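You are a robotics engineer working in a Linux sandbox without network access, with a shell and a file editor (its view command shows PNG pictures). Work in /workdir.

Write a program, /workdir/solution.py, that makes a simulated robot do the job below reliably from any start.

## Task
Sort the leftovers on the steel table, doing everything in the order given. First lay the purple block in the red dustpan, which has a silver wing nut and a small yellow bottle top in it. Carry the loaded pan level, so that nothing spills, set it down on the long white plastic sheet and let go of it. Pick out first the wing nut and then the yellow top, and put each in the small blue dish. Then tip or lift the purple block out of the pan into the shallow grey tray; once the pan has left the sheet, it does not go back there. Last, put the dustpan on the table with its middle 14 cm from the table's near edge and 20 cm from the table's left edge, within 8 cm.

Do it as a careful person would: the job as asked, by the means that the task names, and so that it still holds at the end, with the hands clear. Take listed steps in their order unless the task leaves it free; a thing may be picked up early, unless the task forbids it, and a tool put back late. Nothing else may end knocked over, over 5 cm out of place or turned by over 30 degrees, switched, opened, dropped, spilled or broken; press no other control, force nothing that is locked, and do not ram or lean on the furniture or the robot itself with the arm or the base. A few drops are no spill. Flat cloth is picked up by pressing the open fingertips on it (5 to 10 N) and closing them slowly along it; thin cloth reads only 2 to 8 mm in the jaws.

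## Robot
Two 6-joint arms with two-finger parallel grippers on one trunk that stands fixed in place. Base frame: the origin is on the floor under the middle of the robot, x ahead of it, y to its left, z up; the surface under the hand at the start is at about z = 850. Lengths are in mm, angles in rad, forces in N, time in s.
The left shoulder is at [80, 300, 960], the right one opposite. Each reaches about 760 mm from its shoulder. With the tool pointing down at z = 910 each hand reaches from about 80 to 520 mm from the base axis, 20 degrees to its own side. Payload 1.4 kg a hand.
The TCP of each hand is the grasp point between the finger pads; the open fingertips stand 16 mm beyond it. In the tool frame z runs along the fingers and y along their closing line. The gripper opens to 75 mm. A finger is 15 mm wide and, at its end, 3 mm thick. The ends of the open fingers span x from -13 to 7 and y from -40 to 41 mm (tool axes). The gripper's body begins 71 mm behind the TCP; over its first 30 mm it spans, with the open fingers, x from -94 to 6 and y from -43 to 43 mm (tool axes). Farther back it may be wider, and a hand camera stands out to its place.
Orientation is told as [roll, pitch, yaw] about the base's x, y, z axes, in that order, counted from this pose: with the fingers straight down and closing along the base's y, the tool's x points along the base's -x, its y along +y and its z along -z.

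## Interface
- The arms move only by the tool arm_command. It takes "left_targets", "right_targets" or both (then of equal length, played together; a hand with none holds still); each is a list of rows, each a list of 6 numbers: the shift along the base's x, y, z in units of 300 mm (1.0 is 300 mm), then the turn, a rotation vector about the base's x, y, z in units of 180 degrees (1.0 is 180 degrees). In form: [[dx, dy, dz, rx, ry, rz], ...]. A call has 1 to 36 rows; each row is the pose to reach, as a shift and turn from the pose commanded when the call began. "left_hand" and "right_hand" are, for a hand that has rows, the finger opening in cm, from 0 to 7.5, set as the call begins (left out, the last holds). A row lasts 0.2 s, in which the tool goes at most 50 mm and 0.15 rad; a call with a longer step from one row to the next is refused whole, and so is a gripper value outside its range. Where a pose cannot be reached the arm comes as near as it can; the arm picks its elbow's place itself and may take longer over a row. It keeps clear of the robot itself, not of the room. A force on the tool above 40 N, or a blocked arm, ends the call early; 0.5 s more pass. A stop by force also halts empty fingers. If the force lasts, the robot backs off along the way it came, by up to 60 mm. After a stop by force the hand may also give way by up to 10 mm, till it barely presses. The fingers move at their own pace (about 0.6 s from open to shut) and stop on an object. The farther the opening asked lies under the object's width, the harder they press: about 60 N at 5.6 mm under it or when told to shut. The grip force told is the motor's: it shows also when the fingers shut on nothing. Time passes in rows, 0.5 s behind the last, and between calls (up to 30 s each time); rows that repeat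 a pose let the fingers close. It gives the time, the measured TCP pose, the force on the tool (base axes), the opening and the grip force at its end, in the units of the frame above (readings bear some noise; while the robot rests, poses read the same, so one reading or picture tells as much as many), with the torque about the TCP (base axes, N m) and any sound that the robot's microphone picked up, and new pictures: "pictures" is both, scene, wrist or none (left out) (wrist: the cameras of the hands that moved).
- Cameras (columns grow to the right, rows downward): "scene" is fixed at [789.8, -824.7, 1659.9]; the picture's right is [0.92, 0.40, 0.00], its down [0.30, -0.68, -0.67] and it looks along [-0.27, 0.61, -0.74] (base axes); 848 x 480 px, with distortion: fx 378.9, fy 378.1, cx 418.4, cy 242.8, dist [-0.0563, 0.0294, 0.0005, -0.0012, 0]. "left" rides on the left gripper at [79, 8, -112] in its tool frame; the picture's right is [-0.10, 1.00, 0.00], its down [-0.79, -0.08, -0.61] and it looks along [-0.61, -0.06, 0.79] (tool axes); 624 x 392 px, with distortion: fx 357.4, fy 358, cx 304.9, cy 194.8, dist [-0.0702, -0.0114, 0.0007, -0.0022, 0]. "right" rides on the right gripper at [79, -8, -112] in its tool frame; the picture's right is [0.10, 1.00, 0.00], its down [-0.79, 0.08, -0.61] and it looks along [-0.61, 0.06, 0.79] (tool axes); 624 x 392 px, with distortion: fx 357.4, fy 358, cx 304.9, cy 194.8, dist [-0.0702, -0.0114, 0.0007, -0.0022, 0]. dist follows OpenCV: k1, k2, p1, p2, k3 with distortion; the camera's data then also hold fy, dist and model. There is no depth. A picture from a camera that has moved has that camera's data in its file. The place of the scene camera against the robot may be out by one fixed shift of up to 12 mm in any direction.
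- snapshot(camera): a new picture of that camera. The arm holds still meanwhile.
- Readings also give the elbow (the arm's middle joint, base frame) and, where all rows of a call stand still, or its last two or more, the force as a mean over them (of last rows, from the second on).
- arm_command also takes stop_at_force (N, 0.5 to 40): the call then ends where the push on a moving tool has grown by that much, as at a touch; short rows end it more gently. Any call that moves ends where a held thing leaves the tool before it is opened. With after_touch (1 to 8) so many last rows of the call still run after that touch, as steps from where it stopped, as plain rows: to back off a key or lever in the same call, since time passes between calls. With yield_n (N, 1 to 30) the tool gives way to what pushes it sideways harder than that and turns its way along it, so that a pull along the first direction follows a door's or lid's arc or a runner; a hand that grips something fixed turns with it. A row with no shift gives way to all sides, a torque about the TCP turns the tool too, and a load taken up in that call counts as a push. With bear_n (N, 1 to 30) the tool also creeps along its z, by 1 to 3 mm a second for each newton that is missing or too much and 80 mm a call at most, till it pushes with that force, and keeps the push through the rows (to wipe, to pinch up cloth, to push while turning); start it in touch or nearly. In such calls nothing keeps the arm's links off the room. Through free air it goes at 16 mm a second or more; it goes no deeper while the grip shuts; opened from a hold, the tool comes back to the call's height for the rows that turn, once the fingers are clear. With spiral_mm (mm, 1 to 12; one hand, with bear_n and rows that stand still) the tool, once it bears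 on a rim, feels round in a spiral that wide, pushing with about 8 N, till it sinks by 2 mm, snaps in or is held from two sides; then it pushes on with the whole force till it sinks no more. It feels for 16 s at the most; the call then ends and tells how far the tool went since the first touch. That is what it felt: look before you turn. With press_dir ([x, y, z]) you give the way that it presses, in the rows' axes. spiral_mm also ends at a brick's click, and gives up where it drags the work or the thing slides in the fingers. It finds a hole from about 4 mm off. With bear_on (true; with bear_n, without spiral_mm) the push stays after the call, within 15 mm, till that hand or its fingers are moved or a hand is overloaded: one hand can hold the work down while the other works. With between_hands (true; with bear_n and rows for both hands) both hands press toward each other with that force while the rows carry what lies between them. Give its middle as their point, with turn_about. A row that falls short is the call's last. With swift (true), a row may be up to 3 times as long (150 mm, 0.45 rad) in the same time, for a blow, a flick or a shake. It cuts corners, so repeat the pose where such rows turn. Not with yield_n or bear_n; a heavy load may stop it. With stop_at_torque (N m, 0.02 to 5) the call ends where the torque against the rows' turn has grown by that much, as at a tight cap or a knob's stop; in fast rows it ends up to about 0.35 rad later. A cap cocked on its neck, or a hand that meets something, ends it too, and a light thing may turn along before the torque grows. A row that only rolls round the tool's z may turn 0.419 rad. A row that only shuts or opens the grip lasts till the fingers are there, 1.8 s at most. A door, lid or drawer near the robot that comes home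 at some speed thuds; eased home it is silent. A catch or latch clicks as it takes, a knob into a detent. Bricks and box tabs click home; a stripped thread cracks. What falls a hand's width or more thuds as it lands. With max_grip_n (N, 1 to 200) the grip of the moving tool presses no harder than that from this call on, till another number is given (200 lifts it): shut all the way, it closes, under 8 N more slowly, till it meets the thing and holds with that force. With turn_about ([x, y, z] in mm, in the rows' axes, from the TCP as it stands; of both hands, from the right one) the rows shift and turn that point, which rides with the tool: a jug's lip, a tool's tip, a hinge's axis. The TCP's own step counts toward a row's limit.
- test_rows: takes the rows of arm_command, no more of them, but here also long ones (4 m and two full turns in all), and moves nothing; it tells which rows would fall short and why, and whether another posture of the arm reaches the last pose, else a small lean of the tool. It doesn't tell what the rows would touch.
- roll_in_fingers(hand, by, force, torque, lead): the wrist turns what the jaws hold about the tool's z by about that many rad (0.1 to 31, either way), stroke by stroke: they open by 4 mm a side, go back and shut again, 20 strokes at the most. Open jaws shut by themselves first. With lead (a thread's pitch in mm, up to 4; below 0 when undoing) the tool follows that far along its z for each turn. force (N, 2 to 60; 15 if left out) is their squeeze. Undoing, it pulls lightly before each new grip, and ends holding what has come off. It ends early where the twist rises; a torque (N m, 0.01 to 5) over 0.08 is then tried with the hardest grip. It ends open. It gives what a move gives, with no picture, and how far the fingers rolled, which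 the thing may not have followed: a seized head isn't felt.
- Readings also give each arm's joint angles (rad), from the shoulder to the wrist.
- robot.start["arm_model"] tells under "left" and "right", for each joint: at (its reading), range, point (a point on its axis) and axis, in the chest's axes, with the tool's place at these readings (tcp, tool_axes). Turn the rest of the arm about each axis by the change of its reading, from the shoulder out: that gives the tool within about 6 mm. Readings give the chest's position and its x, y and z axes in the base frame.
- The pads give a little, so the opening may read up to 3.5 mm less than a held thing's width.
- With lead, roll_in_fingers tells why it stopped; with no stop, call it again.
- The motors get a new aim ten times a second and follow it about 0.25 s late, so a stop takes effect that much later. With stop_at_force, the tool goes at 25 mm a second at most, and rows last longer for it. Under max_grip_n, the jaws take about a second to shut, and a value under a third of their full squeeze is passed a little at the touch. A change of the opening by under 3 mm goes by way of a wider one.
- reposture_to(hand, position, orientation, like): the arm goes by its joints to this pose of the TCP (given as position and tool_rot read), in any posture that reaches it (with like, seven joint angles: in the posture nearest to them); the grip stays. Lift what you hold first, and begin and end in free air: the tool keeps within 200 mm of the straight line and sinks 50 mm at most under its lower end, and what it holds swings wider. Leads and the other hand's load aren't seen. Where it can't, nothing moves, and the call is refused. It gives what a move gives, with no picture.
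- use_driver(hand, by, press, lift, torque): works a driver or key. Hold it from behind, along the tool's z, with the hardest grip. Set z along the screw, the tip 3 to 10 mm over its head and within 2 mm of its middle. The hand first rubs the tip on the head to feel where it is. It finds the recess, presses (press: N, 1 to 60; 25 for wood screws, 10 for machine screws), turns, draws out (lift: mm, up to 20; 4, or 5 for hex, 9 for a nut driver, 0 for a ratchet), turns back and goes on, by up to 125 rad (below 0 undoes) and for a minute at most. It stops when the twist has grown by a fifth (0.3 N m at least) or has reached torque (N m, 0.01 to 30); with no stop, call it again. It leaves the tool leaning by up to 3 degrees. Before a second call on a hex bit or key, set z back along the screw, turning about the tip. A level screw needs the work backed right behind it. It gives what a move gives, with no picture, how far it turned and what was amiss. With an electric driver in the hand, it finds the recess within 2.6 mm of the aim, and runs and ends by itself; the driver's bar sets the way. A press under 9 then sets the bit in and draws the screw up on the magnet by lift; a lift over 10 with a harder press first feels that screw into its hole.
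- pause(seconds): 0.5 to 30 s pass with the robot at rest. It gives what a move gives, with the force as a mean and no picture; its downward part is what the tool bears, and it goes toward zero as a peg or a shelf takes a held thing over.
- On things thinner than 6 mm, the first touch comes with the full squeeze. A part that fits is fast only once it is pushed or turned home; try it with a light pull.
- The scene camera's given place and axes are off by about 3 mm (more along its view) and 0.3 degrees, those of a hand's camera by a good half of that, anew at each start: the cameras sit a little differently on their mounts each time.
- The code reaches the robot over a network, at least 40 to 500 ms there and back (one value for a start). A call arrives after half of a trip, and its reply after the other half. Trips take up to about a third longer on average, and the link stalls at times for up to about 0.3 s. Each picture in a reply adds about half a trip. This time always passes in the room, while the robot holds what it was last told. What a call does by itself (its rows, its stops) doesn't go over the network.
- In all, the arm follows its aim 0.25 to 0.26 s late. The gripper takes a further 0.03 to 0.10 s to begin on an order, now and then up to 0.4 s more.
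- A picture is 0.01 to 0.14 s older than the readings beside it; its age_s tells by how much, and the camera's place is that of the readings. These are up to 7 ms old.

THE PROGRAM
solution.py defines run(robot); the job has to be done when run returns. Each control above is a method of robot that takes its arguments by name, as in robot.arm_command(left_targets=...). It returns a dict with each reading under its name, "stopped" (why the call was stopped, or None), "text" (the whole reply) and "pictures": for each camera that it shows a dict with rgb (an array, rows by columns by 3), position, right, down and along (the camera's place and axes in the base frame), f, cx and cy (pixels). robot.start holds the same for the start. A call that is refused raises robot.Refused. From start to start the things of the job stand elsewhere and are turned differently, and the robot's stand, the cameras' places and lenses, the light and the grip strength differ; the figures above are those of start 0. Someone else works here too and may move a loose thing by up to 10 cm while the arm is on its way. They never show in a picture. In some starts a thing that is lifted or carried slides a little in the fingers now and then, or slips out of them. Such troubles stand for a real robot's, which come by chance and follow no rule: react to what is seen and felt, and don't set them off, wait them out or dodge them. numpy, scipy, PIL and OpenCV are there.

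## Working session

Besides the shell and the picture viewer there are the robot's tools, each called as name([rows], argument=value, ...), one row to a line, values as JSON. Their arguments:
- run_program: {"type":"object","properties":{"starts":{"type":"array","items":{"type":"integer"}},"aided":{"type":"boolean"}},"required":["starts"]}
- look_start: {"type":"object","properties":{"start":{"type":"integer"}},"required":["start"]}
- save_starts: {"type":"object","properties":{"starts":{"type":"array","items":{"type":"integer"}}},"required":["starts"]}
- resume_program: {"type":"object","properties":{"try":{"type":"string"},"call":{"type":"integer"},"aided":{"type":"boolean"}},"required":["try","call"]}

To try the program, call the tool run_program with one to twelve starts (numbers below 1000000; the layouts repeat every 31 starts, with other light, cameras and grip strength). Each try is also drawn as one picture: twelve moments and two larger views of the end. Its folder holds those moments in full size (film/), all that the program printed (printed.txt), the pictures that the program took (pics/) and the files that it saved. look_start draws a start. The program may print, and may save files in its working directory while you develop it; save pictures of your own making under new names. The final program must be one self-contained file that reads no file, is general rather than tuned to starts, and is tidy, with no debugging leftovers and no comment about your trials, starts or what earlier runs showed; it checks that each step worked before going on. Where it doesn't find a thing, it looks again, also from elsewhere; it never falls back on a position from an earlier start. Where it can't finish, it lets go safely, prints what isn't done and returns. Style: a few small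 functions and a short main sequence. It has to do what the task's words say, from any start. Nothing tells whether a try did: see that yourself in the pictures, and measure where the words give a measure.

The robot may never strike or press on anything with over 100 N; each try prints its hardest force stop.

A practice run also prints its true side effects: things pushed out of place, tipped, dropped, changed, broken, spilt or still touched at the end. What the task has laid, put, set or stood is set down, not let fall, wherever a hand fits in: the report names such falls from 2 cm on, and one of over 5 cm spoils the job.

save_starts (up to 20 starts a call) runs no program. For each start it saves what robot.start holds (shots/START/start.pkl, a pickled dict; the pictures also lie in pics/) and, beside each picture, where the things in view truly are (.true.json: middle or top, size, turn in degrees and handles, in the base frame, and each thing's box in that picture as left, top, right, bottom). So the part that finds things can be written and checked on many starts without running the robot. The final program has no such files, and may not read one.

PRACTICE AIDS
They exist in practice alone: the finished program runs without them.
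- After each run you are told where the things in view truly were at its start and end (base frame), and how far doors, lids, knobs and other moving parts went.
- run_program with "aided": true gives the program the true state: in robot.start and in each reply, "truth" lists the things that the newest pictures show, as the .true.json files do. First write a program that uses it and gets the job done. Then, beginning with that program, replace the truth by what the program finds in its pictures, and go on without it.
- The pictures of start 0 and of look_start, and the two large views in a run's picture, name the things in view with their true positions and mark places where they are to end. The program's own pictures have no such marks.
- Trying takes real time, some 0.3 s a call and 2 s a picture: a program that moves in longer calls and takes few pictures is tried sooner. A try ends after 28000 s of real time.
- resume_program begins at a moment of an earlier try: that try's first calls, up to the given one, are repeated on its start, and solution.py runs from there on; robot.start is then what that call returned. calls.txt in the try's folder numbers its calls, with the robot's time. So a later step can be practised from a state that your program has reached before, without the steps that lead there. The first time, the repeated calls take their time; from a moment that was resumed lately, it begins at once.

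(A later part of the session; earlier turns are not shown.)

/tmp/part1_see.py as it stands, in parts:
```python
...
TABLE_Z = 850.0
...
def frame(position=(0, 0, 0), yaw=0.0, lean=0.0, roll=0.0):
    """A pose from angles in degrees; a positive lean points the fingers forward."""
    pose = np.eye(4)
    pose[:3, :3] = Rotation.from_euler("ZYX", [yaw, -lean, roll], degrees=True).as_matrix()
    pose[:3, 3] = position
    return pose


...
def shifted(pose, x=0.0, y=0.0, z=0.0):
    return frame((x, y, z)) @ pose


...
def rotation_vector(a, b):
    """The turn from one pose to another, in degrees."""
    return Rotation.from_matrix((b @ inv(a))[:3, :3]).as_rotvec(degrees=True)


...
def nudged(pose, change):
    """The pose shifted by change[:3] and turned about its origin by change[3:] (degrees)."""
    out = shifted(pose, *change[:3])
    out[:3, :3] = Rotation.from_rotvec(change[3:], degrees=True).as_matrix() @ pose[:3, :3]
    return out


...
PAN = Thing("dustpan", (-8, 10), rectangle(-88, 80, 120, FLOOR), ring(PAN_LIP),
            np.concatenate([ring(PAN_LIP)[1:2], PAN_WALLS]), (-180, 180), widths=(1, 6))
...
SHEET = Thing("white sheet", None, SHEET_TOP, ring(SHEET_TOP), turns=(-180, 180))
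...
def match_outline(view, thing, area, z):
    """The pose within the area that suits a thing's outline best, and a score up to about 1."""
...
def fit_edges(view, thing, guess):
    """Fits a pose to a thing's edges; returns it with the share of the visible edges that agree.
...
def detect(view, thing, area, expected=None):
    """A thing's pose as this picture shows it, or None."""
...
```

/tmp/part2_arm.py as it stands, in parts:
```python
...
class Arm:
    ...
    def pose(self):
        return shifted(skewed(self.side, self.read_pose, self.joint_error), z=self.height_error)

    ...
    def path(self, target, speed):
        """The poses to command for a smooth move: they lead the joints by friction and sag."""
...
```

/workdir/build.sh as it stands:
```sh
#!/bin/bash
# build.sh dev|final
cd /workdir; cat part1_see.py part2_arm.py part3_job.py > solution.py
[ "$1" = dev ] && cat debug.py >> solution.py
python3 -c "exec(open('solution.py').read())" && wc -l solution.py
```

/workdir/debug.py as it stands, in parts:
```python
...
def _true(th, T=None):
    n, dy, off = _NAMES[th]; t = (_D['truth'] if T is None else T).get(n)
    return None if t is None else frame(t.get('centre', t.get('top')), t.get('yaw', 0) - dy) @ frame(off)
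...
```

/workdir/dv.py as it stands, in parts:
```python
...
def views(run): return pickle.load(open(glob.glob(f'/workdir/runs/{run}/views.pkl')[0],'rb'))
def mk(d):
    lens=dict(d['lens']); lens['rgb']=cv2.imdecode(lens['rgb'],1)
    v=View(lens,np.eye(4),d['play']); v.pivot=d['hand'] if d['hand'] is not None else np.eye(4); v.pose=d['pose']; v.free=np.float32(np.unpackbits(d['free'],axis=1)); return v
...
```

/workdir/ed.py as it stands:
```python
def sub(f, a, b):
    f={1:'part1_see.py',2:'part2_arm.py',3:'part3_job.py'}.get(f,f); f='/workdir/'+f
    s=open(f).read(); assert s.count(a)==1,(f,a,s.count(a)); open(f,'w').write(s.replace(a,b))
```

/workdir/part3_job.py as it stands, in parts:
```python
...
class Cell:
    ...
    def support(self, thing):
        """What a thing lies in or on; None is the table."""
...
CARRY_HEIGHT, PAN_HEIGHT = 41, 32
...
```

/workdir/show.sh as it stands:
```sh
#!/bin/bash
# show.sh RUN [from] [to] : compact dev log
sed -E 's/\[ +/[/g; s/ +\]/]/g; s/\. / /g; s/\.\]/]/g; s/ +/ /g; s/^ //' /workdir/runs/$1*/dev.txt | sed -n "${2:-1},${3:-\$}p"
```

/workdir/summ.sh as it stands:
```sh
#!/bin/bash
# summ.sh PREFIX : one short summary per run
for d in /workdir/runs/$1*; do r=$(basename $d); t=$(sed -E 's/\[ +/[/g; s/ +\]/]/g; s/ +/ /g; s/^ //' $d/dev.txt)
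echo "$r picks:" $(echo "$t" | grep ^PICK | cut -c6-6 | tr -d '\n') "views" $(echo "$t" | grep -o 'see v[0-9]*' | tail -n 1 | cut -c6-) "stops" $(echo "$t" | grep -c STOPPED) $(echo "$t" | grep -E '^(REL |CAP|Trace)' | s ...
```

run_program(starts=[319], aided=true)

```text
start 319: the program ran to its end; ended at 348 s after 219 calls; force stops 0; side effects: none; picture: runs/024_start319/film.png
truly, at the start (base frame, mm): purple acrylic block middle [482.0, 403.0, 856.0], turned -120.0 degrees; dustpan middle [648.0, 200.0, 882.0], turned 180.0 degrees; white acrylic offcut middle [600.0, -35.0, 851.0], turned 90.0 degrees; wing nut middle [610.0, 140.0, 863.0], turned 90.0 degrees; dish for end caps top [446.0, -218.0, 854.0], turned -126.0 degrees; yellow bottle top middle [610.0, 260.0, 859.0], turned 90.0 degrees; tray for cut strokes top [620.0, -330.0, 853.0], turned -180.0 degrees; bare back strip of the steel table top [545.0, -450.0, 850.0], turned 90.0 degrees; silicone end cap middle [443.0, -244.0, 857.0], turned -48.0 degrees; silicone end cap middle [422.0, -229.0, 857.0], turned 18.0 degrees; silicone end cap middle [457.0, -225.0, 857.0], turned -109.0 degrees; silicone end cap middle [436.0, -210.0, 857.0], turned -83.0 degrees; silicone end cap middle [471.0, -205.0, 857.0], turned -21.0 degrees; silicone end cap middle [450.0, -190.0, 857.0], turned -110.0 degrees; length of soft neon flex middle [736.0, -361.0, 855.0]
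truly, at the end (base frame, mm): purple acrylic block middle [617.0, -332.0, 860.0], turned -180.0 degrees; dustpan middle [558.0, 309.0, 882.0], turned 180.0 degrees; white acrylic offcut middle [600.0, -35.0, 851.0], turned 90.0 degrees; wing nut middle [445.0, -211.0, 859.0], turned 12.0 degrees; dish for end caps top [446.0, -218.0, 854.0], turned -126.0 degrees; yellow bottle top middle [460.0, -209.0, 868.0], turned 74.0 degrees; tray for cut strokes top [620.0, -330.0, 853.0], turned 180.0 degrees; bare back strip of the steel table top [545.0, -450.0, 850.0], turned 90.0 degrees; silicone end cap middle [443.0, -244.0, 857.0], turned -48.0 degrees; silicone end cap middle [422.0, -229.0, 857.0], turned 18.0 degrees; silicone end cap middle [458.0, -225.0, 857.0], turned -109.0 degrees; silicone end cap middle [442.0, -203.0, 857.0], turned -82.0 degrees; silicone end cap middle [471.0, -205.0, 857.0], turned -21.0 degrees; silicone end cap middle [450.0, -190.0, 857.0], turned -110.0 degrees; length of soft neon flex middle [736.0, -361.0, 855.0]
```

```bash
cd /workdir && ./summ.sh 024; ./show.sh 024_start319 | grep -v "^#" | head -48 | cut -c1-130; grep -h CALIB runs/02[0-2]*/dev.txt | sed -E 's/ +/ /g; s/\] \[.*//; s/CALIB //' | paste - - | head -30
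```

```text
024_start319 picks: pppdwypd views 64 stops 2 block [-31 4 15]~[-23 0 5] g nut [-14 -4 14]~[-12 0 15] w top [14 -6 16]~[13 -1 17] block [-3 -2 4]~[1 -1 4]
SURVEY
see v0 s dustpan [620 192 850][0 0 0] err [10 -7.8 0 0] m1.18 f0.96 f0.20
see v2 r dustpan [602 204 836][5 -1 -1] err [-7.7 4.3 -13.6 4.6] f0.96
see v1 s dustpan [620 192 850][0 0 0] err [10 -7.7 0 0.1] f0.95
CALIB right [0 -0.4 0.8 -2 -2.7 -3.7] [0 0 0]
see v4 l dustpan None err None f0.35 m0.70 f0.55 f0.53
CALIB left [0 0 0 0 0 0] [0 0 0]
see v5 l dustpan None err None f0.33 m0.69 f0.49 f0.54
see v6 s dustpan [620 192 850][0 0 0] err [10 -7.6 0 0] f0.96
see v7 l ing nut [566 158 854][87 0 0] err [-44.5 18.3 0 -3]
see v7 l low top [568 265 854][0 0 0] err [-41.7 5.2 0 -90]
see v8 l e block [465 398 830][60 -4 4] err [-16.8 -5.4 -20.3 0.2] m0.81 f1.00 f0.00
see v8 l corner [387 507 850][-1 0 0] err [-13 -12.6 0 -0.6] m0.85
see v9 r ue dish [446 -224 847][54 -2 1] err [-0.5 -6.5 -2.7 -0.4] m0.96 f1.00 f0.48
see v9 r ey tray None err None m0.57
see v9 r e sheet [602 -57 850][0 0 0] err [2 -7 0 -0.1] m0.97
see v10 s ey tray [629 -345 850][0 0 0] err [9 -15 0 0.1] m0.92
TRANSFER purple block dustpan
PICK purple block dustpan
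see v11 l e block [475 403 850][60 -3 3] err [-6.6 0.1 0.2 -0.1] f1.00
see v12 l e block [480 400 849][61 -4 5] err [-2.3 -3.1 -1.1 0.8] f0.95
TRUE purple ac [469 411 856 239 0] 850.0
DELIVER dustpan
TRUE purple ac [469 410 891 239 1] 885.0
TRUE purple ac [485 394 856 236 0] 850.0
STOPPED stopped in row 6 (left hand): the held thing left the tool; the commanded pose is now the measured one
RELEASE
see v13 l dustpan [594 200 838][-1 -3 1] err [-15.7 -0.4 -12 -1.3] f1.00
see v14 l e block [476 393 855][56 -1 2] err [-8.5 -1.1 5.2 -0.1] f0.00 m1.10 f1.00 f0.36
PICK purple block dustpan
see v15 l e block [477 394 847][57 -3 4] err [-8.2 -0 -3.3 0.8] f1.00
see v16 l e block [482 390 849][57 -5 4] err [-3.3 -3.9 -1.2 1.3] f0.95
TRUE purple ac [483 394 856 236 0] 850.0
see v17 l e block [482 391 848][57 -4 4] err [-1.3 -3.1 -1.8 0.7] f0.99
TRUE purple ac [476 399 856 236 0] 850.0
DELIVER dustpan
TRUE purple ac [475 396 890 236 1] 883.0
TRUE purple ac [495 401 892 236 1] 886.0
TRUE purple ac [490 324 865 188 11] 850.0
STOPPED stopped in row 21 (left hand): the held thing left the tool; the commanded pose is now the measured one
RELEASE
see v18 l dustpan [613 180 832][5 -3 4] err [2.8 -19.7 -18 5.3] f0.81 m0.83 f0.91 f0.87
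see v19 l e block [487 324 857][9 6 1] err [-2.7 0 -1.9 0.9] f0.00 m0.90 f1.00 f0.33
PICK purple block dustpan
see v20 l e block [485 323 847][8 5 0] err [-5.2 -0.7 -12.4 -0] f0.97
see v20 l low top None err None
see v21 l e block [497 325 854][8 7 0] err [7 0.5 -4.7 -0.3] f0.71 m0.65 f0.65 f0.45
TRUE purple ac [491 327 865 187 11] 850.0
right [ 0. 1. -1.9 3.7 -0.7 3.1	left [ 0. -0.3 0.5 -1.5 2.8 -2.4
right [ 0. -0.4 0.8 -1.9 -2.2 -2.5	left [ 0. 0.2 -0.3 0.8 0.3 6.6
right [ 0. 0.6 -1.1 2.7 -2.2 1.2	left [ 0. -0.4 0.7 -1.9 -0.5 1.4
right [ 0. 0.4 -0.8 1.8 -0. 1.5	left [ 0. 0.6 -0.7 2.2 0.5 1.3
right [ 0. 0.2 -0.4 0.9 0.4 1.9	left [ 0. -0.5 0.9 -2.4 1.6 0.9
right [ 0. -0.4 0.9 -1.8 -2.1 4.5	left [-0. -1.1 1.6 -4.8 -1.3 1.7
right [ 0. -0.4 0.8 -1.6 -2. 1.3	left [ 0. 0.8 -1.2 3.6 2.4 -2.8
right [ 0. -0.7 1.3 -2.7 0. 4.4	left [ 0. 0.5 -0.7 2. -0.1 -2.3
right [ 0. -0.6 1.2 -2.9 -1.6 -0.1	left [ 0. -0.2 0.3 -0.7 0.5 -0.1
right [ 0. 0.1 -0.2 0.4 -0.4 -5.5	left [ 0. -0.2 0.3 -0.7 0.6 -4.6
right [ 0. 0.3 -0.6 1.3 -3. 1.2	left [ 0. -0.6 0.9 -2.4 -0.3 0.1
right [ 0. -0.3 0.6 -1.2 -0.3 0. 	left [-0. -0. 0. -0. 0.1 0.3
right [0. 0. 0. 0. 0. 0.	left [0. 0. 0. 0. 0. 0.
right [ 0. -1. 1.9 -4.4 -2.1 1.8	left [ 0. -0.4 0.6 -1.6 1.2 1.9
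right [ 0. 0.7 -1.4 3.1 -2.2 1.4	left [ 0. 0.1 -0.1 0.3 2.2 2.7
right [ 0. -0.8 1.5 -3.2 -0.7 2.4	left [ 0. 0. -0.1 0.2 -0.2 -2.9
right [ 0. 1.3 -2.5 5.1 -3. -0.4	left [ 0. 0.4 -0.6 1.7 -0.2 0.7
right [ 0. 0.6 -1.1 2.4 -1.3 -0.6	left [ 0. -0.7 1.1 -3.2 -0.2 1.6
right [ 0. 0.3 -0.6 1.3 -2.8 1.3	left [ 0. -0.6 1. -2.5 -0.2 0.3
right [ 0. 0.1 -0.2 0.5 -1.1 -1.4	left [ 0. 0.4 -0.6 1.8 -0.3 -0.3
right [ 0. 0.7 -1.3 3.1 -2.3 3.2	left [ 0. -0.8 1.3 -3.4 -0.3 -0.1
right [ 0. -0.7 1.3 -2.9 0.1 -0.3	left [ 0. -1.2 2.1 -5.4 -1.2 -2. 
right [ 0. -0.3 0.6 -1.4 -2.9 1. 	left [ 0. -0.4 0.7 -1.9 -0.6 -1.5
right [0. 0. 0. 0. 0. 0.	left [ 0. 0.3 -0.5 1.4 -0.6 -0.8
right [ 0. -0.4 0.9 -2.1 -3.1 -4. 	left [ 0. -1.5 2.6 -7.1 0.2 -0.3
right [ 0. 0.4 -0.7 1.4 -1.5 1.6	left [ 0. -0.7 1.1 -3. -0.8 4.9
right [ 0. 0.1 -0.1 0.3 -2. -2.3	left [ 0. -0.8 1.4 -3.5 1.7 -4.2
right [ 0. 0.5 -0.9 1.9 -0.8 -2.1	left [ 0. 1.1 -1.8 4.6 0.6 -0.4
```

```bash
cd /workdir && python3 dv.py 024_start319 0 1 2 4
```

```text
(no output)
```

View /tmp/a.png

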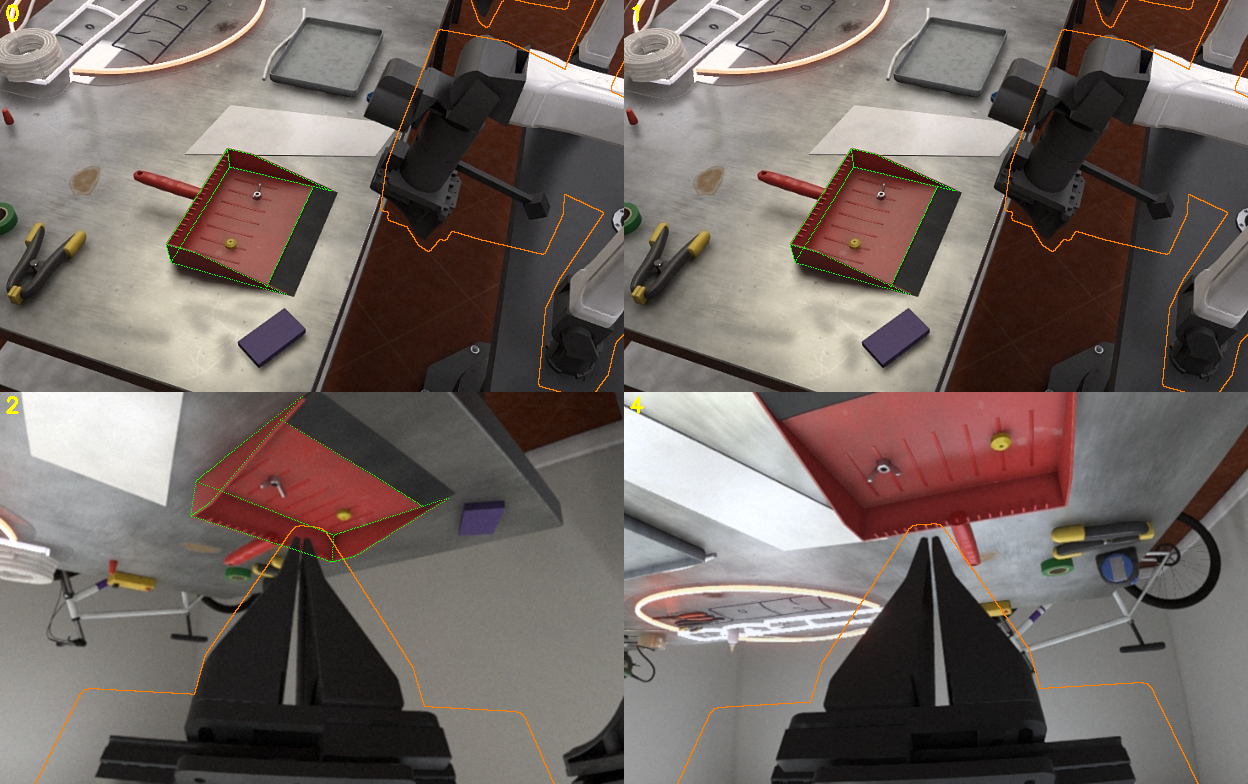

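```bash
cd /workdir && grep -B2 "CALIB right \[0. 0. 0. 0. 0. 0" runs/022*/dev.txt | cut -c1-170; cat > calib_data.py <<'E'
"""calibration views with extra hand errors: how often does detect find the pan?"""
from dv import *; from dv import _true,_err
import dv,multiprocessing as mp
def one(f):
    run=f.split('/')[-2]; out=[]; rng=np.random.default_rng(len(run)+int(run.split('start')[1]))
    for i,d in enumerate(views(run)[:8]):
        if d['play'][0]!=30: continue
        T=_true(PAN,d['truth']); v=mk(d); H=d['hand']; P0=v.pose.copy()
        ref,s=max((fit_edges(v,PAN,nudged(H,(0,0,0,*(H[:3,1]*a)))@inv(H)@T) for a in(-6,-3,0,3,6)),key=lambda r:r[1])
        res=[]
        for k in range(4):
            if k:
                e=rng.normal(size=3); e*=rng.uniform(5,7.5)/norm(e); C=nudged(H,(*rng.normal(0,3,3),*e))@inv(H)@T@inv(ref)
            else: C=np.eye(4)
            v.pose=C@P0; v.pivot=C@H; G=shifted(T,*rng.normal(0,8,2))
            p=FIND(v,G); res.append(np.nan if p is None else norm(rotation_vector(p,C@ref)))
        out.append((run,i,s,res))
    return out
def plain(v,G): return detect(v,PAN,G[:2,3]+[[-130],[130]],G)
def twice(v,G):
    fits=[fit_edges(v,PAN,fit_edges(v,PAN,g)[0]) for g in (G,match_outline(v,PAN,G[:2,3]+[[-130],[130]],850)[0])]
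    p,s=max(fits,key=lambda r:r[1]); return p if s>.6 else None
def leans(v,G):
    H=v.pivot; p,s=max((fit_edges(v,PAN,H@frame(lean=a)@inv(H)@G) for a in(-6,-3,0,3,6)),key=lambda r:r[1]); return detect(v,PAN,G[:2,3]+[[-130],[130]],p)
cv2.setNumThreads(1)
for name in sys.argv[2:]:
    FIND=globals()[name]
    with mp.Pool(2) as pool: R=sum(pool.map(one,sorted(glob.glob(f'/workdir/runs/{sys.argv[1]}*/views.pkl'))),[])
    A=np.array([r[3] for r in R]); print(name,len(R),'ref share min',np.sort([r[2] for r in R])[:4]*100,'missed',np.isnan(A).sum(0),'>1.5deg',(A>1.5).sum(0),'>3',(A>3).sum(0),'median',np.nanmedian(A,0),[(r[0][9:],r[1]) for r in R if not r[3][0]<1.5])
E
time python3 calib_data.py '02[0-4]' plain twice leans
```

```text
runs/022_start225/dev.txt-  #8 r move [ 409    0 1030][41 33  0] err [-0.9 -0.9 -0.4] [0 0 0] gap 2.7 h 0
runs/022_start225/dev.txt-    see v1 r dustpan None err None f0.40 m0.84 f0.42 f0.31
runs/022_start225/dev.txt:CALIB right [0. 0. 0. 0. 0. 0.] [0. 0. 0.]
plain 58 ref share min [95.3 95.4 95.5 95.8] missed [3 1 1 0] >1.5deg [0 0 2 1] >3 [0 0 2 1] median [0.  0.1 0.1 0.1] [('225', 1), ('226', 2), ('319', 4)]
twice 58 ref share min [95.3 95.4 95.5 95.8] missed [3 1 0 0] >1.5deg [0 0 2 1] >3 [0 0 2 1] median [0.1 0.1 0.1 0.1] [('225', 1), ('226', 2), ('319', 4)]
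leans 58 ref share min [95.3 95.4 95.5 95.8] missed [0 0 0 0] >1.5deg [0 0 0 0] >3 [0 0 0 0] median [0.1 0.1 0.1 0.1] []
real	3m7.180s
user	5m43.925s
sys	0m0.786s
```

```bash
cd /workdir && cat > /tmp/e.py <<'E'
import sys; sys.path.insert(0,'/workdir')
from ed import sub
sub(3,'''        seen = detect(view, PAN, pan[:2, 3] + [[-130], [130]], pan)
        if seen is None:
''','''        guesses = [arm.pose @ frame(lean=lean) @ inv(arm.pose) @ pan for lean in range(-6, 7, 3)]
        best, _ = max((fit_edges(view, PAN, guess) for guess in guesses), key=lambda fit: fit[1])
        seen = detect(view, PAN, pan[:2, 3] + [[-130], [130]], best)
        if seen is None:
''')
sub(3,'''    here[2, 3] = TABLE_Z + PAN_HEIGHT
    for _ in range(12):
''','''    here[2, 3] = TABLE_Z + PAN_HEIGHT
    if cell.support(PAN) is SHEET:                     # it must not come down there again
        here = shifted(here, *(goal - here)[:2, 3] / 2)
    for _ in range(12):
''')
E
python3 /tmp/e.py && ./build.sh final && python3 mock.py 3 0.2 && ./build.sh dev
```

```text
1026 solution.py
0 ok 162; 1 ok 177; 2 ok 157; 1100 solution.py
```

run_program(starts=[318,319,221,225], aided=true)

```text
start 318: the program ran to its end; ended at 298 s after 183 calls; force stops 0; side effects: none; picture: runs/025_start318/film.png
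truly, at the start (base frame, mm): purple acrylic block middle [550.0, 348.0, 856.0], turned 25.0 degrees; dustpan middle [598.0, 150.0, 882.0], turned 180.0 degrees; white acrylic offcut middle [550.0, -85.0, 851.0], turned 90.0 degrees; wing nut middle [560.0, 90.0, 863.0], turned 90.0 degrees; dish for end caps top [401.0, -406.0, 854.0], turned 173.0 degrees; yellow bottle top middle [560.0, 210.0, 859.0], turned 90.0 degrees; tray for cut strokes top [570.0, -380.0, 853.0], turned -180.0 degrees; bare back strip of the steel table top [495.0, -500.0, 850.0], turned 90.0 degrees; silicone end cap middle [380.0, -390.0, 857.0], turned -42.0 degrees; silicone end cap middle [403.0, -393.0, 857.0], turned -144.0 degrees; silicone end cap middle [427.0, -396.0, 857.0], turned -171.0 degrees; silicone end cap middle [377.0, -416.0, 857.0], turned -109.0 degrees; silicone end cap middle [401.0, -419.0, 857.0], turned -170.0 degrees; silicone end cap middle [424.0, -422.0, 857.0], turned -82.0 degrees; length of soft neon flex middle [686.0, -411.0, 855.0]
truly, at the end (base frame, mm): purple acrylic block middle [579.0, -386.0, 860.0], turned 0.0 degrees; dustpan middle [525.0, 275.0, 882.0], turned -179.0 degrees; white acrylic offcut middle [550.0, -85.0, 851.0], turned 90.0 degrees; wing nut middle [387.0, -405.0, 864.0], turned 85.0 degrees; dish for end caps top [403.0, -406.0, 854.0], turned 174.0 degrees; yellow bottle top middle [415.0, -406.0, 865.0], turned 26.0 degrees; tray for cut strokes top [570.0, -382.0, 853.0], turned -180.0 degrees; bare back strip of the steel table top [495.0, -500.0, 850.0], turned 90.0 degrees; silicone end cap middle [371.0, -382.0, 857.0], turned 8.0 degrees; silicone end cap middle [405.0, -393.0, 857.0], turned -144.0 degrees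; silicone end cap middle [375.0, -417.0, 857.0], turned -118.0 degrees; silicone end cap middle [429.0, -396.0, 857.0], turned -171.0 degrees; silicone end cap middle [414.0, -418.0, 857.0], turned -174.0 degrees; silicone end cap middle [426.0, -422.0, 857.0], turned -82.0 degrees; length of soft neon flex middle [686.0, -411.0, 855.0]

start 319: the program ran to its end; ended at 300 s after 185 calls; force stops 0; side effects: none; picture: runs/025_start319/film.png
truly, at the start (base frame, mm): purple acrylic block middle [482.0, 403.0, 856.0], turned -120.0 degrees; dustpan middle [648.0, 200.0, 882.0], turned 180.0 degrees; white acrylic offcut middle [600.0, -35.0, 851.0], turned 90.0 degrees; wing nut middle [610.0, 140.0, 863.0], turned 90.0 degrees; dish for end caps top [446.0, -218.0, 854.0], turned -126.0 degrees; yellow bottle top middle [610.0, 260.0, 859.0], turned 90.0 degrees; tray for cut strokes top [620.0, -330.0, 853.0], turned -180.0 degrees; bare back strip of the steel table top [545.0, -450.0, 850.0], turned 90.0 degrees; silicone end cap middle [443.0, -244.0, 857.0], turned -48.0 degrees; silicone end cap middle [422.0, -229.0, 857.0], turned 18.0 degrees; silicone end cap middle [457.0, -225.0, 857.0], turned -109.0 degrees; silicone end cap middle [436.0, -210.0, 857.0], turned -83.0 degrees; silicone end cap middle [471.0, -205.0, 857.0], turned -21.0 degrees; silicone end cap middle [450.0, -190.0, 857.0], turned -110.0 degrees; length of soft neon flex middle [736.0, -361.0, 855.0]
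truly, at the end (base frame, mm): purple acrylic block middle [622.0, -329.0, 860.0], turned -180.0 degrees; dustpan middle [574.0, 328.0, 882.0], turned -179.0 degrees; white acrylic offcut middle [600.0, -35.0, 851.0], turned 90.0 degrees; wing nut middle [443.0, -217.0, 860.0], turned 17.0 degrees; dish for end caps top [446.0, -218.0, 854.0], turned -126.0 degrees; yellow bottle top middle [458.0, -216.0, 869.0], turned 148.0 degrees; tray for cut strokes top [620.0, -330.0, 853.0], turned -180.0 degrees; bare back strip of the steel table top [545.0, -450.0, 850.0], turned 90.0 degrees; silicone end cap middle [443.0, -244.0, 857.0], turned -48.0 degrees; silicone end cap middle [422.0, -229.0, 857.0], turned 19.0 degrees; silicone end cap middle [461.0, -222.0, 858.0], turned -107.0 degrees; silicone end cap middle [438.0, -207.0, 857.0], turned -84.0 degrees; silicone end cap middle [471.0, -205.0, 857.0], turned -21.0 degrees; silicone end cap middle [450.0, -190.0, 857.0], turned -110.0 degrees; length of soft neon flex middle [736.0, -361.0, 855.0]

start 221: the program ran to its end; ended at 277 s after 169 calls; force stops 0; side effects: none; picture: runs/025_start221/film.png
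truly, at the start (base frame, mm): purple acrylic block middle [552.0, 334.0, 856.0], turned -98.0 degrees; dustpan middle [598.0, 150.0, 882.0], turned 180.0 degrees; white acrylic offcut middle [550.0, -85.0, 851.0], turned 90.0 degrees; wing nut middle [560.0, 90.0, 863.0], turned 90.0 degrees; dish for end caps top [405.0, -248.0, 854.0], turned -177.0 degrees; yellow bottle top middle [560.0, 210.0, 859.0], turned 90.0 degrees; tray for cut strokes top [570.0, -380.0, 853.0], turned -180.0 degrees; bare back strip of the steel table top [495.0, -500.0, 850.0], turned 90.0 degrees; silicone end cap middle [407.0, -261.0, 857.0], turned -160.0 degrees; silicone end cap middle [383.0, -262.0, 857.0], turned -99.0 degrees; silicone end cap middle [431.0, -259.0, 857.0], turned -72.0 degrees; silicone end cap middle [405.0, -235.0, 857.0], turned -134.0 degrees; silicone end cap middle [381.0, -236.0, 857.0], turned -32.0 degrees; silicone end cap middle [429.0, -234.0, 857.0], turned -161.0 degrees; length of soft neon flex middle [686.0, -411.0, 855.0]
truly, at the end (base frame, mm): purple acrylic block middle [575.0, -394.0, 860.0], turned 180.0 degrees; dustpan middle [538.0, 273.0, 882.0], turned 180.0 degrees; white acrylic offcut middle [550.0, -85.0, 851.0], turned 90.0 degrees; wing nut middle [391.0, -249.0, 864.0], turned 94.0 degrees; dish for end caps top [405.0, -248.0, 854.0], turned -177.0 degrees; yellow bottle top middle [418.0, -247.0, 859.0], turned 35.0 degrees; tray for cut strokes top [570.0, -380.0, 853.0], turned -180.0 degrees; bare back strip of the steel table top [495.0, -500.0, 850.0], turned 90.0 degrees; silicone end cap middle [383.0, -262.0, 857.0], turned -99.0 degrees; silicone end cap middle [381.0, -236.0, 857.0], turned -32.0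 degrees; silicone end cap middle [407.0, -261.0, 857.0], turned -160.0 degrees; silicone end cap middle [405.0, -235.0, 857.0], turned -134.0 degrees; silicone end cap middle [431.0, -259.0, 857.0], turned -72.0 degrees; silicone end cap middle [429.0, -234.0, 857.0], turned -161.0 degrees; length of soft neon flex middle [686.0, -411.0, 855.0]

start 225: the program ran to its end; ended at 286 s after 158 calls; force stops 0; side effects: none; picture: runs/025_start225/film.png
truly, at the start (base frame, mm): purple acrylic block middle [550.0, 348.0, 856.0], turned 25.0 degrees; dustpan middle [598.0, 150.0, 882.0], turned 180.0 degrees; white acrylic offcut middle [550.0, -85.0, 851.0], turned 90.0 degrees; wing nut middle [560.0, 90.0, 863.0], turned 90.0 degrees; dish for end caps top [401.0, -406.0, 854.0], turned 173.0 degrees; yellow bottle top middle [560.0, 210.0, 859.0], turned 90.0 degrees; tray for cut strokes top [570.0, -380.0, 853.0], turned -180.0 degrees; bare back strip of the steel table top [495.0, -500.0, 850.0], turned 90.0 degrees; silicone end cap middle [380.0, -390.0, 857.0], turned -42.0 degrees; silicone end cap middle [403.0, -393.0, 857.0], turned -144.0 degrees; silicone end cap middle [427.0, -396.0, 857.0], turned -171.0 degrees; silicone end cap middle [377.0, -416.0, 857.0], turned -109.0 degrees; silicone end cap middle [401.0, -419.0, 857.0], turned -170.0 degrees; silicone end cap middle [424.0, -422.0, 857.0], turned -82.0 degrees; length of soft neon flex middle [686.0, -411.0, 855.0]
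truly, at the end (base frame, mm): purple acrylic block middle [572.0, -392.0, 860.0], turned 1.0 degrees; dustpan middle [528.0, 270.0, 882.0], turned -179.0 degrees; white acrylic offcut middle [550.0, -85.0, 851.0], turned 90.0 degrees; wing nut middle [390.0, -406.0, 864.0], turned 84.0 degrees; dish for end caps top [402.0, -406.0, 854.0], turned 174.0 degrees; yellow bottle top middle [414.0, -410.0, 863.0], turned 27.0 degrees; tray for cut strokes top [571.0, -381.0, 853.0], turned -180.0 degrees; bare back strip of the steel table top [495.0, -500.0, 850.0], turned 90.0 degrees; silicone end cap middle [381.0, -391.0, 857.0], turned -42.0 degrees; silicone end cap middle [404.0, -393.0, 857.0], turned -144.0 degrees; silicone end cap middle [376.0, -417.0, 857.0], turned -97.0 degrees; silicone end cap middle [428.0, -396.0, 857.0], turned -171.0 degrees; silicone end cap middle [402.0, -419.0, 857.0], turned -169.0 degrees; silicone end cap middle [425.0, -422.0, 857.0], turned -82.0 degrees; length of soft neon flex middle [686.0, -411.0, 855.0]
```

```bash
cd /workdir && ./summ.sh 025; grep -h CALIB runs/025*/dev.txt | sed -E 's/ +/ /g' | paste - -; for s in 318 319 221 225; do echo == $s; ./show.sh 025_start$s | awk '/^MOVE_PAN/{n++} n==2' | awk '/^CARRY/{c=1} c' | grep -v "^see" | head -9 | cut -c1-110; done; grep -c STOPPED runs/025*/dev.txt
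```

```text
025_start221 picks: pddwypd views 51 stops 1 block [-31 -2 4]~[-27 1 4] g nut [-13 0 12]~[-11 -2 14] w top [13 0 10]~[12 -1 13] block [5 -14 4]~[2 -2 4]
025_start225 picks: pdwypd views 49 stops 0 block [-27 -1 4]~[-30 1 4] g nut [-14 -3 12]~[-13 0 13] CAP TILTED {'name': 'silicone end cap', 'centre': [377.0, -4 w top [9 -3 14]~[12 0 15] block [1 -11 4]~[-1 0 4]
025_start318 picks: pdwypdd views 58 stops 1 block [-31 1 5]~[-29 2 4] g nut [-14 -1 11]~[-12 0 13] CAP TILTED {'name': 'silicone end cap', 'centre': [376.0, -4 w top [12 -4 13]~[12 0 14] block [9 -4 4]~[0 -1 4]
025_start319 picks: pdwyypd views 56 stops 0 block [-28 2 5]~[-27 1 4] g nut [-14 -6 15]~[-13 0 16] w top [9 -7 16]~[12 -1 16] block [2 1 4]~[1 -1 4]
CALIB right [ 0. 0.1 -0.2 0.5 -1.1 -1.5] [0. 0. 0.]	CALIB left [ 0. 0.4 -0.6 1.7 -0.4 -0.4] [0. 0. 0.]
CALIB right [ 0. 1.5 -2.8 5.9 -0.8 -1.4] [0. 0. 0.]	CALIB left [ 0. 0.3 -0.5 1.4 -0.6 -0.8] [0. 0. 0.]
CALIB right [ 0. 1.6 -3. 6.2 -0.8 -0.6] [0. 0. 0.]	CALIB left [ 0. 0.4 -0.6 1.8 -0.2 -0.4] [0. 0. 0.]
CALIB right [ 0. -0.4 0.8 -2. -2.7 -3.8] [0. 0. 0.]	CALIB left [ 0. -1.5 2.7 -6.9 0.3 -0.1] [0. 0. 0.]
== 318
CARRY_LEVEL
TRUE dustpan [539 88 889 180 2] 853.0
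#146 l move [474 208 909][1 30 0] err [-4.1 -0.3 -7] [-1 -1 0] gap 2.3 h -9
TRUE dustpan [543 91 891 181 3] 851.0
#147 l move [474 208 909][1 30 0] err [-2.1 1.4 -3] [0 -1 1] gap 2.3 h -9
held v47 [504 90 878][1 -1 1] -> [499 89 864][0 -3 3] 0.96
TRUE dustpan [542 95 893 182 4] 850.0
#149 l move [475 210 917][3 32 -3] err [-7.9 2.8 -8.1] [-1 -2 2] gap 2.3 h -9
TRUE dustpan [547 96 897 183 5] 850.0
== 319
CARRY_LEVEL
TRUE dustpan [581 153 890 179 4] 844.0
#172 l move [525 272 910][-1 30 0] err [-9.9 5.1 -14.3] [-1 -3 2] gap 2.7 h 7
TRUE dustpan [587 151 904 179 2] 866.0
#173 l move [525 272 910][-1 30 0] err [-3.3 1.8 -4.5] [0 -1 1] gap 2.7 h 7
held v53 [549 152 876][-1 -1 1] -> [549 152 874][-2 -2 0] 0.89
TRUE dustpan [580 239 908 180 1] 872.0
#175 l move [516 357 911][0 30 0] err [-3.3 1.8 -3.8] [-1 -1 1] gap 2.7 h 7
held v54 [543 237 876][-1 -1 1] -> [543 237 876][-1 -1 0] 0.91
== 221
CARRY_LEVEL
TRUE dustpan [547 110 889 178 4] 842.0
#155 l move [490 226 906][-1 45 0] err [-11.3 3.9 -15.3] [-2 -3 2] gap 2.8 h -10
TRUE dustpan [551 108 898 179 3] 857.0
#156 l move [490 226 906][-1 45 0] err [-7 2.9 -8.6] [-1 -2 2] gap 2.8 h -10
TRUE dustpan [558 107 908 179 1] 874.0
#157 l move [490 226 906][-1 45 0] err [-1.7 0.7 -1.9] [0 0 0] gap 2.8 h -10
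held v48 [515 106 879][0 0 0] -> [514 106 879][0 -1 1] 0.84
TRUE dustpan [547 189 913 179 1] 879.0
== 225
CARRY_LEVEL
TRUE dustpan [549 85 892 178 4] 846.0
#144 l move [492 202 907][-2 30 0] err [-8.5 5.1 -13] [-1 -3 2] gap 2.7 h -3
TRUE dustpan [555 83 906 178 2] 868.0
#145 l move [492 202 907][-2 30 0] err [-2.8 3.3 -3.3] [0 -1 1] gap 2.7 h -3
held v46 [518 84 877][-1 -1 1] -> [519 84 876][-1 0 2] 0.88
TRUE dustpan [540 175 906 178 2] 869.0
#147 l move [478 296 905][-1 29 -2] err [-4 2 -4.1] [0 -1 1] gap 2.7 h -3
TRUE dustpan [544 175 913 178 1] 877.0
runs/025_start221/dev.txt:1
runs/025_start225/dev.txt:0
runs/025_start318/dev.txt:1
runs/025_start319/dev.txt:0
```

```bash
cd /workdir && for s in 318 319; do echo == $s; ./show.sh 025_start$s | awk '/^TRANSFER wing/{c=1} /^TRANSFER purple block grey/{c=0} c' | cut -c1-105 | awk '/^DELIVER/{d=1} /^PICK/{d=0} d||/grip|TRUE/' | head -62; done
```

```text
== 318
#71 r grip 44 -> 43.7 0.0
TRUE purple ac [489 -97 863 1 0] 857.0
TRUE dustpan [558 -96 885 181 0] 853.0
TRUE wing nut [511 -156 866 89 0] 857.0
TRUE yellow bo [519 -39 862 91 0] 857.0
#81 r grip 0 -> 11.3 31.8
DELIVER blue dish
TRUE wing nut [510 -157 894 89 1] 885.0
#82 r move [513 -158 908][89 20 1] err [-0.4 -0.8 -3.7] [0 0 0] gap 11.3 h -4
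TRUE wing nut [410 -153 897 89 1] 887.0
#83 r move [411 -152 908][89 20 1] err [0.3 -1.4 -2.2] [0 0 0] gap 11.3 h -4
TRUE wing nut [406 -278 900 83 1] 890.0
#84 r move [410 -288 908][83 20 1] err [-2.6 1.4 -1.2] [0 0 1] gap 11.3 h -4
TRUE wing nut [391 -415 902 83 1] 892.0
#85 r move [390 -431 908][83 20 1] err [-0.4 0.2 -0.3] [0 0 0] gap 11.3 h -4
see v29 r ue dish [397 -417 846][-7 0 -2] err [-3.7 -10.5 -3.9 0.4] f0.94
TRUE wing nut [386 -406 885 82 0] 875.0
#87 r move [385 -419 896][83 20 1] err [-0.5 -0.4 -1.5] [0 0 0] gap 11.3 h 0
TRUE wing nut [387 -405 870 83 1] 861.0
#88 r move [385 -419 881][83 20 1] err [0.4 0.2 -0.5] [0 0 0] gap 11.3 h 0
REL g nut [-14 -1 11] believed [-12 0 13]
RELEASE
TRUE wing nut [387 -405 863 85 0] 854.0
TRUE dish for [403 -406 854 174 0] 0
CAP TILTED {'name': 'silicone end cap', 'centre': [376.0, -414.0, 861.0], 'size': [10.0, 14.0, 7.0], 'yaw
#89 r grip 21 -> 21.4 0.1
#90 r move [384 -419 937][83 20 1] err [-0.2 0.2 -1.4] [0 0 0] gap 21.4 h 0
#91 r move [380 -454 937][84 20 1] err [-0.4 0.7 -0.8] [0 0 0] gap 21.4 h 0
see v30 r ue dish [398 -418 850][-7 -1 -2] err [-5.4 -11.8 -0.4 -0.8] f0.98
see v31 r ing nut [383 -415 854][87 0 0] err [-4.5 -10.4 -1 2]
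TRANSFER yellow top blue dish
#94 r grip 40 -> 39.4 0.1
#104 r grip 0 -> 17.9 16.5
DELIVER blue dish
TRUE yellow bo [518 -38 895 91 0] 890.0
#105 r move [516 -32 908][70 21 0] err [0.2 -0.4 0.9] [0 0 0] gap 17.9 h -7
TRUE yellow bo [416 -146 895 92 0] 890.0
#106 r move [416 -146 908][70 21 0] err [-0.4 0.3 -1.2] [0 0 0] gap 17.9 h -7
TRUE yellow bo [426 -282 895 35 1] 889.0
#107 r move [419 -282 908][-7 21 0] err [-0.2 0.2 -1] [0 0 0] gap 17.6 h -7
TRUE yellow bo [398 -409 896 35 1] 890.0
#108 r move [390 -416 908][-7 21 0] err [-0.9 0.9 -1] [0 0 0] gap 17.6 h -7
see v35 r ue dish [399 -414 847][-6 -1 0] err [-4.5 -7.5 -3.3 -0.3] f0.92
TRUE yellow bo [413 -411 881 35 1] 875.0
#110 r move [407 -414 896][-6 21 0] err [-1.4 -0.7 -1.1] [0 0 0] gap 17.6 h -4
TRUE yellow bo [415 -411 868 35 1] 862.0
#111 r move [407 -414 882][-6 21 0] err [-0.4 -0.4 0.4] [0 0 0] gap 17.6 h -4
REL w top [12 -4 13] believed [12 0 14]
RELEASE
TRUE yellow bo [415 -406 865 26 52] 851.0
#112 r grip 28 -> 27.7 0.1
#113 r move [406 -415 937][-6 21 0] err [0 -0.4 -1.6] [0 0 0] gap 27.7 h -4
#114 r move [371 -411 937][-6 20 0] err [0.3 0.8 -0.2] [0 0 0] gap 27.7 h -4
see v36 r ue dish [398 -414 851][-6 0 -1] err [-4.6 -8.3 0.7 -0.4] f0.98
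see v37 r low top [418 -415 854][0 0 0] err [3.4 -9.5 -6 -26]
== 319
#70 r grip 44 -> 44.5 0.1
TRUE wing nut [561 -91 866 88 0] 857.0
#76 r grip 0 -> 13.0 33.7
DELIVER blue dish
TRUE wing nut [559 -91 890 88 1] 880.0
#77 r move [564 -98 908][70 36 0] err [-1.2 -0.4 -8.6] [0 -1 1] gap 13.0 h 2
TRUE wing nut [559 -91 899 88 1] 889.0
#78 r move [564 -98 908][70 36 0] err [-1.2 -0.3 0.3] [0 0 0] gap 13.0 h 2
TRUE wing nut [459 -80 903 88 0] 893.0
#79 r move [460 -86 908][70 36 0] err [1.6 -0.7 3] [0 0 0] gap 13.0 h 2
TRUE wing nut [464 -220 908 342 1] 899.0
#80 r move [458 -222 908][-36 36 0] err [1.2 1 4.1] [0 0 0] gap 13.0 h 2
TRUE wing nut [450 -211 907 342 1] 898.0
#81 r move [443 -212 908][-36 36 0] err [1.1 1 3.1] [0 0 1] gap 13.0 h 2
see v26 r ue dish [446 -225 844][54 0 1] err [-0.2 -6.7 -5.6 0.4] f0.98
TRUE wing nut [444 -232 890 342 0] 881.0
#83 r move [438 -234 896][-36 36 0] err [1.2 0.5 3.9] [0 0 0] gap 13.0 h 7
TRUE wing nut [443 -233 886 343 1] 877.0
#84 r move [438 -234 896][-36 36 0] err [-0.1 0.2 0.1] [0 0 0] gap 13.0 h 7
TRUE wing nut [443 -233 874 342 1] 864.0
#85 r move [438 -234 881][-36 36 0] err [-0.3 -0.8 1.9] [0 0 0] gap 13.0 h 7
REL g nut [-14 -6 15] believed [-13 0 16]
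RELEASE
TRUE wing nut [439 -227 865 338 50] 844.0
#86 r grip 23 -> 23.1 0.0
#87 r move [437 -234 937][-36 36 0] err [-0.7 -1.1 -2] [0 0 0] gap 23.1 h 7
#88 r move [395 -206 937][-36 35 0] err [0.9 0.5 0.4] [0 0 0] gap 23.1 h 7
see v27 r ue dish [446 -226 849][54 0 1] err [0.3 -8.3 -1.1 0] f0.96
see v28 r ing nut [446 -239 854][162 0 0] err [7.3 -12.2 -2 3]
TRANSFER yellow top blue dish
#91 r grip 40 -> 39.9 0.0
TRUE dustpan [596 -30 885 180 0] 853.0
TRUE purple ac [530 -28 863 179 0] 857.0
TRUE yellow bo [553 32 862 96 0] 857.0
#101 r grip 0 -> 0.0 0.1
TRUE purple ac [530 -30 863 179 0] 857.0
TRUE dustpan [596 -35 885 179 0] 853.0
TRUE yellow bo [554 29 862 95 0] 857.0
#102 r grip 40 -> 39.9 0.1
#104 r grip 40 -> 39.9 0.1
TRUE dustpan [598 -34 885 179 0] 853.0
TRUE purple ac [532 -29 863 179 0] 857.0
TRUE yellow bo [556 30 862 95 0] 857.0
TRUE yellow bo [557 26 862 94 1] 857.0
#115 r grip 0 -> 17.6 18.6
DELIVER blue dish
TRUE yellow bo [555 26 886 94 1] 881.0
#116 r move [566 19 908][10 41 0] err [-0.6 -0.6 -8.2] [0 -1 0] gap 17.6 h 5
TRUE yellow bo [557 25 895 93 1] 889.0
#117 r move [566 19 908][10 41 0] err [-0.6 0.7 0.6] [0 0 0] gap 17.6 h 5
TRUE yellow bo [453 -86 900 94 1] 895.0
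#118 r move [459 -92 908][10 41 0] err [0.5 0.1 3.2] [0 0 0] gap 17.6 h 5
TRUE yellow bo [449 -231 895 152 1] 890.0
#119 r move [454 -228 908][69 41 0] err [-0.1 0.6 3.1] [0 0 -1] gap 17.6 h 5
TRUE yellow bo [438 -263 893 153 1] 888.0
#120 r move [443 -259 908][69 41 0] err [1.2 -0.5 1.7] [1 0 0] gap 17.6 h 5
see v35 r ue dish [455 -217 853][54 -1 0] err [9.2 0.6 3 0.2] f0.92
TRUE wing nut [445 -217 860 17 103] 849.0
TRUE yellow bo [456 -216 887 152 1] 881.0
#122 r move [461 -212 896][69 41 0] err [0.4 -0 3.4] [0 0 0] gap 17.6 h 2
TRUE yellow bo [456 -215 884 152 1] 878.0
#123 r move [461 -212 896][69 41 0] err [-0.1 0.3 0.7] [0 0 0] gap 17.6 h 2
```

```bash
cd /workdir && ./show.sh 025_start318 | awk '/^MOVE_PAN/{n++} n==2' | cut -c1-110 | head -44; grep -l "CAP TILTED" runs/0*/dev.txt | tr '\n' ' '; grep -h "^REL [gw]" runs/02*/dev.txt | sed -E 's/[][]/ /g' | awk '{print $6}' | sort -n | uniq -c | tr '\n' ' '
```

```text
MOVE_PAN
PICK dustpan dustpan
#139 l grip 40 -> 39.8 0.0
#140 l move [422 31 936][1 45 0] err [-0.8 0.9 -1.2] [0 0 0] gap 39.8 h -8
see v45 l dustpan [523 -100 856][1 1 -1] err [1.2 -6.8 2.7 0.6] f0.92
#142 l move [489 21 915][1 30 0] err [-0.3 0.2 0.6] [0 0 0] gap 39.8 h -10
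#143 l move [489 21 880][1 30 0] err [-0.4 -0.1 0.9] [0 0 0] gap 39.8 h -10
see v46 l dustpan [521 -98 853][1 -1 0] err [-0.5 -4.6 -0.2 1] f0.99
#145 l grip 0 -> 2.7 56.0
CARRY_LEVEL
TRUE dustpan [539 88 889 180 2] 853.0
#146 l move [474 208 909][1 30 0] err [-4.1 -0.3 -7] [-1 -1 0] gap 2.3 h -9
TRUE dustpan [543 91 891 181 3] 851.0
#147 l move [474 208 909][1 30 0] err [-2.1 1.4 -3] [0 -1 1] gap 2.3 h -9
held v47 [504 90 878][1 -1 1] -> [499 89 864][0 -3 3] 0.96
TRUE dustpan [542 95 893 182 4] 850.0
#149 l move [475 210 917][3 32 -3] err [-7.9 2.8 -8.1] [-1 -2 2] gap 2.3 h -9
TRUE dustpan [547 96 897 183 5] 850.0
#150 l move [475 210 917][3 32 -3] err [-4.3 2.5 -3.5] [0 -1 1] gap 2.3 h -9
TRUE dustpan [551 96 899 183 5] 850.0
#151 l move [475 210 917][3 32 -3] err [-1.7 -0 -1] [0 0 0] gap 2.3 h -9
held v48 [505 88 880][1 0 0] -> [515 95 867][4 2 5] 0.93
TRUE dustpan [551 94 899 183 7] 851.0
#153 l move [472 209 922][3 30 -8] err [1.8 2.4 -0.6] [0 1 1] gap 2.3 h -9
held v49 [510 91 880][1 1 1] -> [520 95 864][4 1 6] 0.94
TRUE dustpan [548 96 902 184 8] 851.0
#155 l move [468 211 927][3 30 -14] err [2 2.5 0.9] [0 1 1] gap 2.7 h -9
held v50 [511 92 881][2 1 1] -> [516 97 868][4 0 7] 0.95
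#157 l move [468 213 927][5 31 -21] err [3.7 2.6 1.8] [1 1 1] gap 3.1 h -9
held v51 [513 92 882][2 1 1] -> [517 99 869][4 -1 7] 0.93
TRUE dustpan [553 86 883 182 1] 850.0
STOPPED stopped in row 6 (left hand): the held thing left the tool; the commanded pose is now the measured one
#159 l move [465 214 925][7 32 -29] err [9.4 1.4 10.2] [0 3 1] gap 0.0 h -9
RELEASE
#160 l grip 20 -> 19.9 0.1
#161 l move [356 165 1030][-24 30 0] err [0.8 0.2 1.7] [0 0 0] gap 19.9 h -9
see v52 l dustpan [519 81 850][3 0 0] err [4 -3.2 -1.3 1.1] f0.96
PICK dustpan dustpan
#163 l grip 40 -> 40.2 0.1
#164 l move [435 198 937][3 30 0] err [0.8 -0.7 1.8] [0 0 0] gap 40.2 h -8
see v53 l dustpan [519 85 849][3 0 0] err [3.8 0.8 -1.5 0.7] f0.96
#166 l move [480 205 911][3 30 0] err [-0.6 -1.1 1.5] [0 0 0] gap 40.2 h -8
#167 l move [480 205 876][3 30 0] err [0.8 0.9 3] [0 0 0] gap 40.2 h -8
see v54 l dustpan [516 84 851][3 -1 0] err [1.4 -0.4 -0.2 0.9] f0.93
runs/025_start225/dev.txt runs/025_start318/dev.txt       2 9       3 10      13 11      13 12      11 13       6 14      10 15       5 16       1 19 
```

```bash
cd /workdir && cat > /tmp/t.py <<'E'
import sys,re; sys.path.insert(0,'/workdir')
from dv import *
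R=[]
for f in sorted(glob.glob('/workdir/runs/02[0-5]*/dev.txt')):
    run=f.split('/')[-2]; V=views(run); first=None; k=0
    for l in open(f):
        if l.startswith('CARRY'): first=None; k+=1; R.append([run,k,np.zeros(6)])
        if l.strip().startswith('held'):
            n=list(map(float,re.findall(r'-?\d+\.?\d*',l))); H=V[int(n[0])]['hand']; a,b=frame(n[1:4],*n[4:7]),frame(n[7:10],*n[10:13])
            if first is None: first=inv(a)@H
            now=inv(b)@H; R[-1][2]=np.maximum(R[-1][2],np.abs(np.r_[(now-first)[:3,3],rotation_vector(first,now)]))
A=np.array([r[2] for r in R]); print(len(A),np.percentile(A,[50,90],axis=0))
for r in R:
    if r[2].max()>9: print(r)
E
python3 /tmp/t.py
```

```text
70 [[4.2 1.9 3.9 1.  2.2 1. ]
 [8.1 4.5 6.8 2.  4.  1.6]]
['021_start209', 1, array([12.7,  1.3,  7.9,  2. ,  2. ,  1.6])]
['021_start214', 3, array([12.7,  2. ,  3.5,  1.4,  4.4,  1. ])]
['021_start216', 2, array([7.4, 4.4, 9.3, 1.1, 1.6, 1. ])]
['021_start218', 2, array([10.3,  4.2,  5. ,  1.1,  2.9,  1. ])]
['022_start228', 1, array([11.2,  1.7,  5.8,  2. ,  1. ,  2. ])]
['024_start319', 2, array([11.5,  1.4,  5.3,  1.6,  5.8,  1.2])]
['025_start318', 2, array([ 7.3,  5.4, 19.7, 23.7,  2.8,  9.2])]
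```

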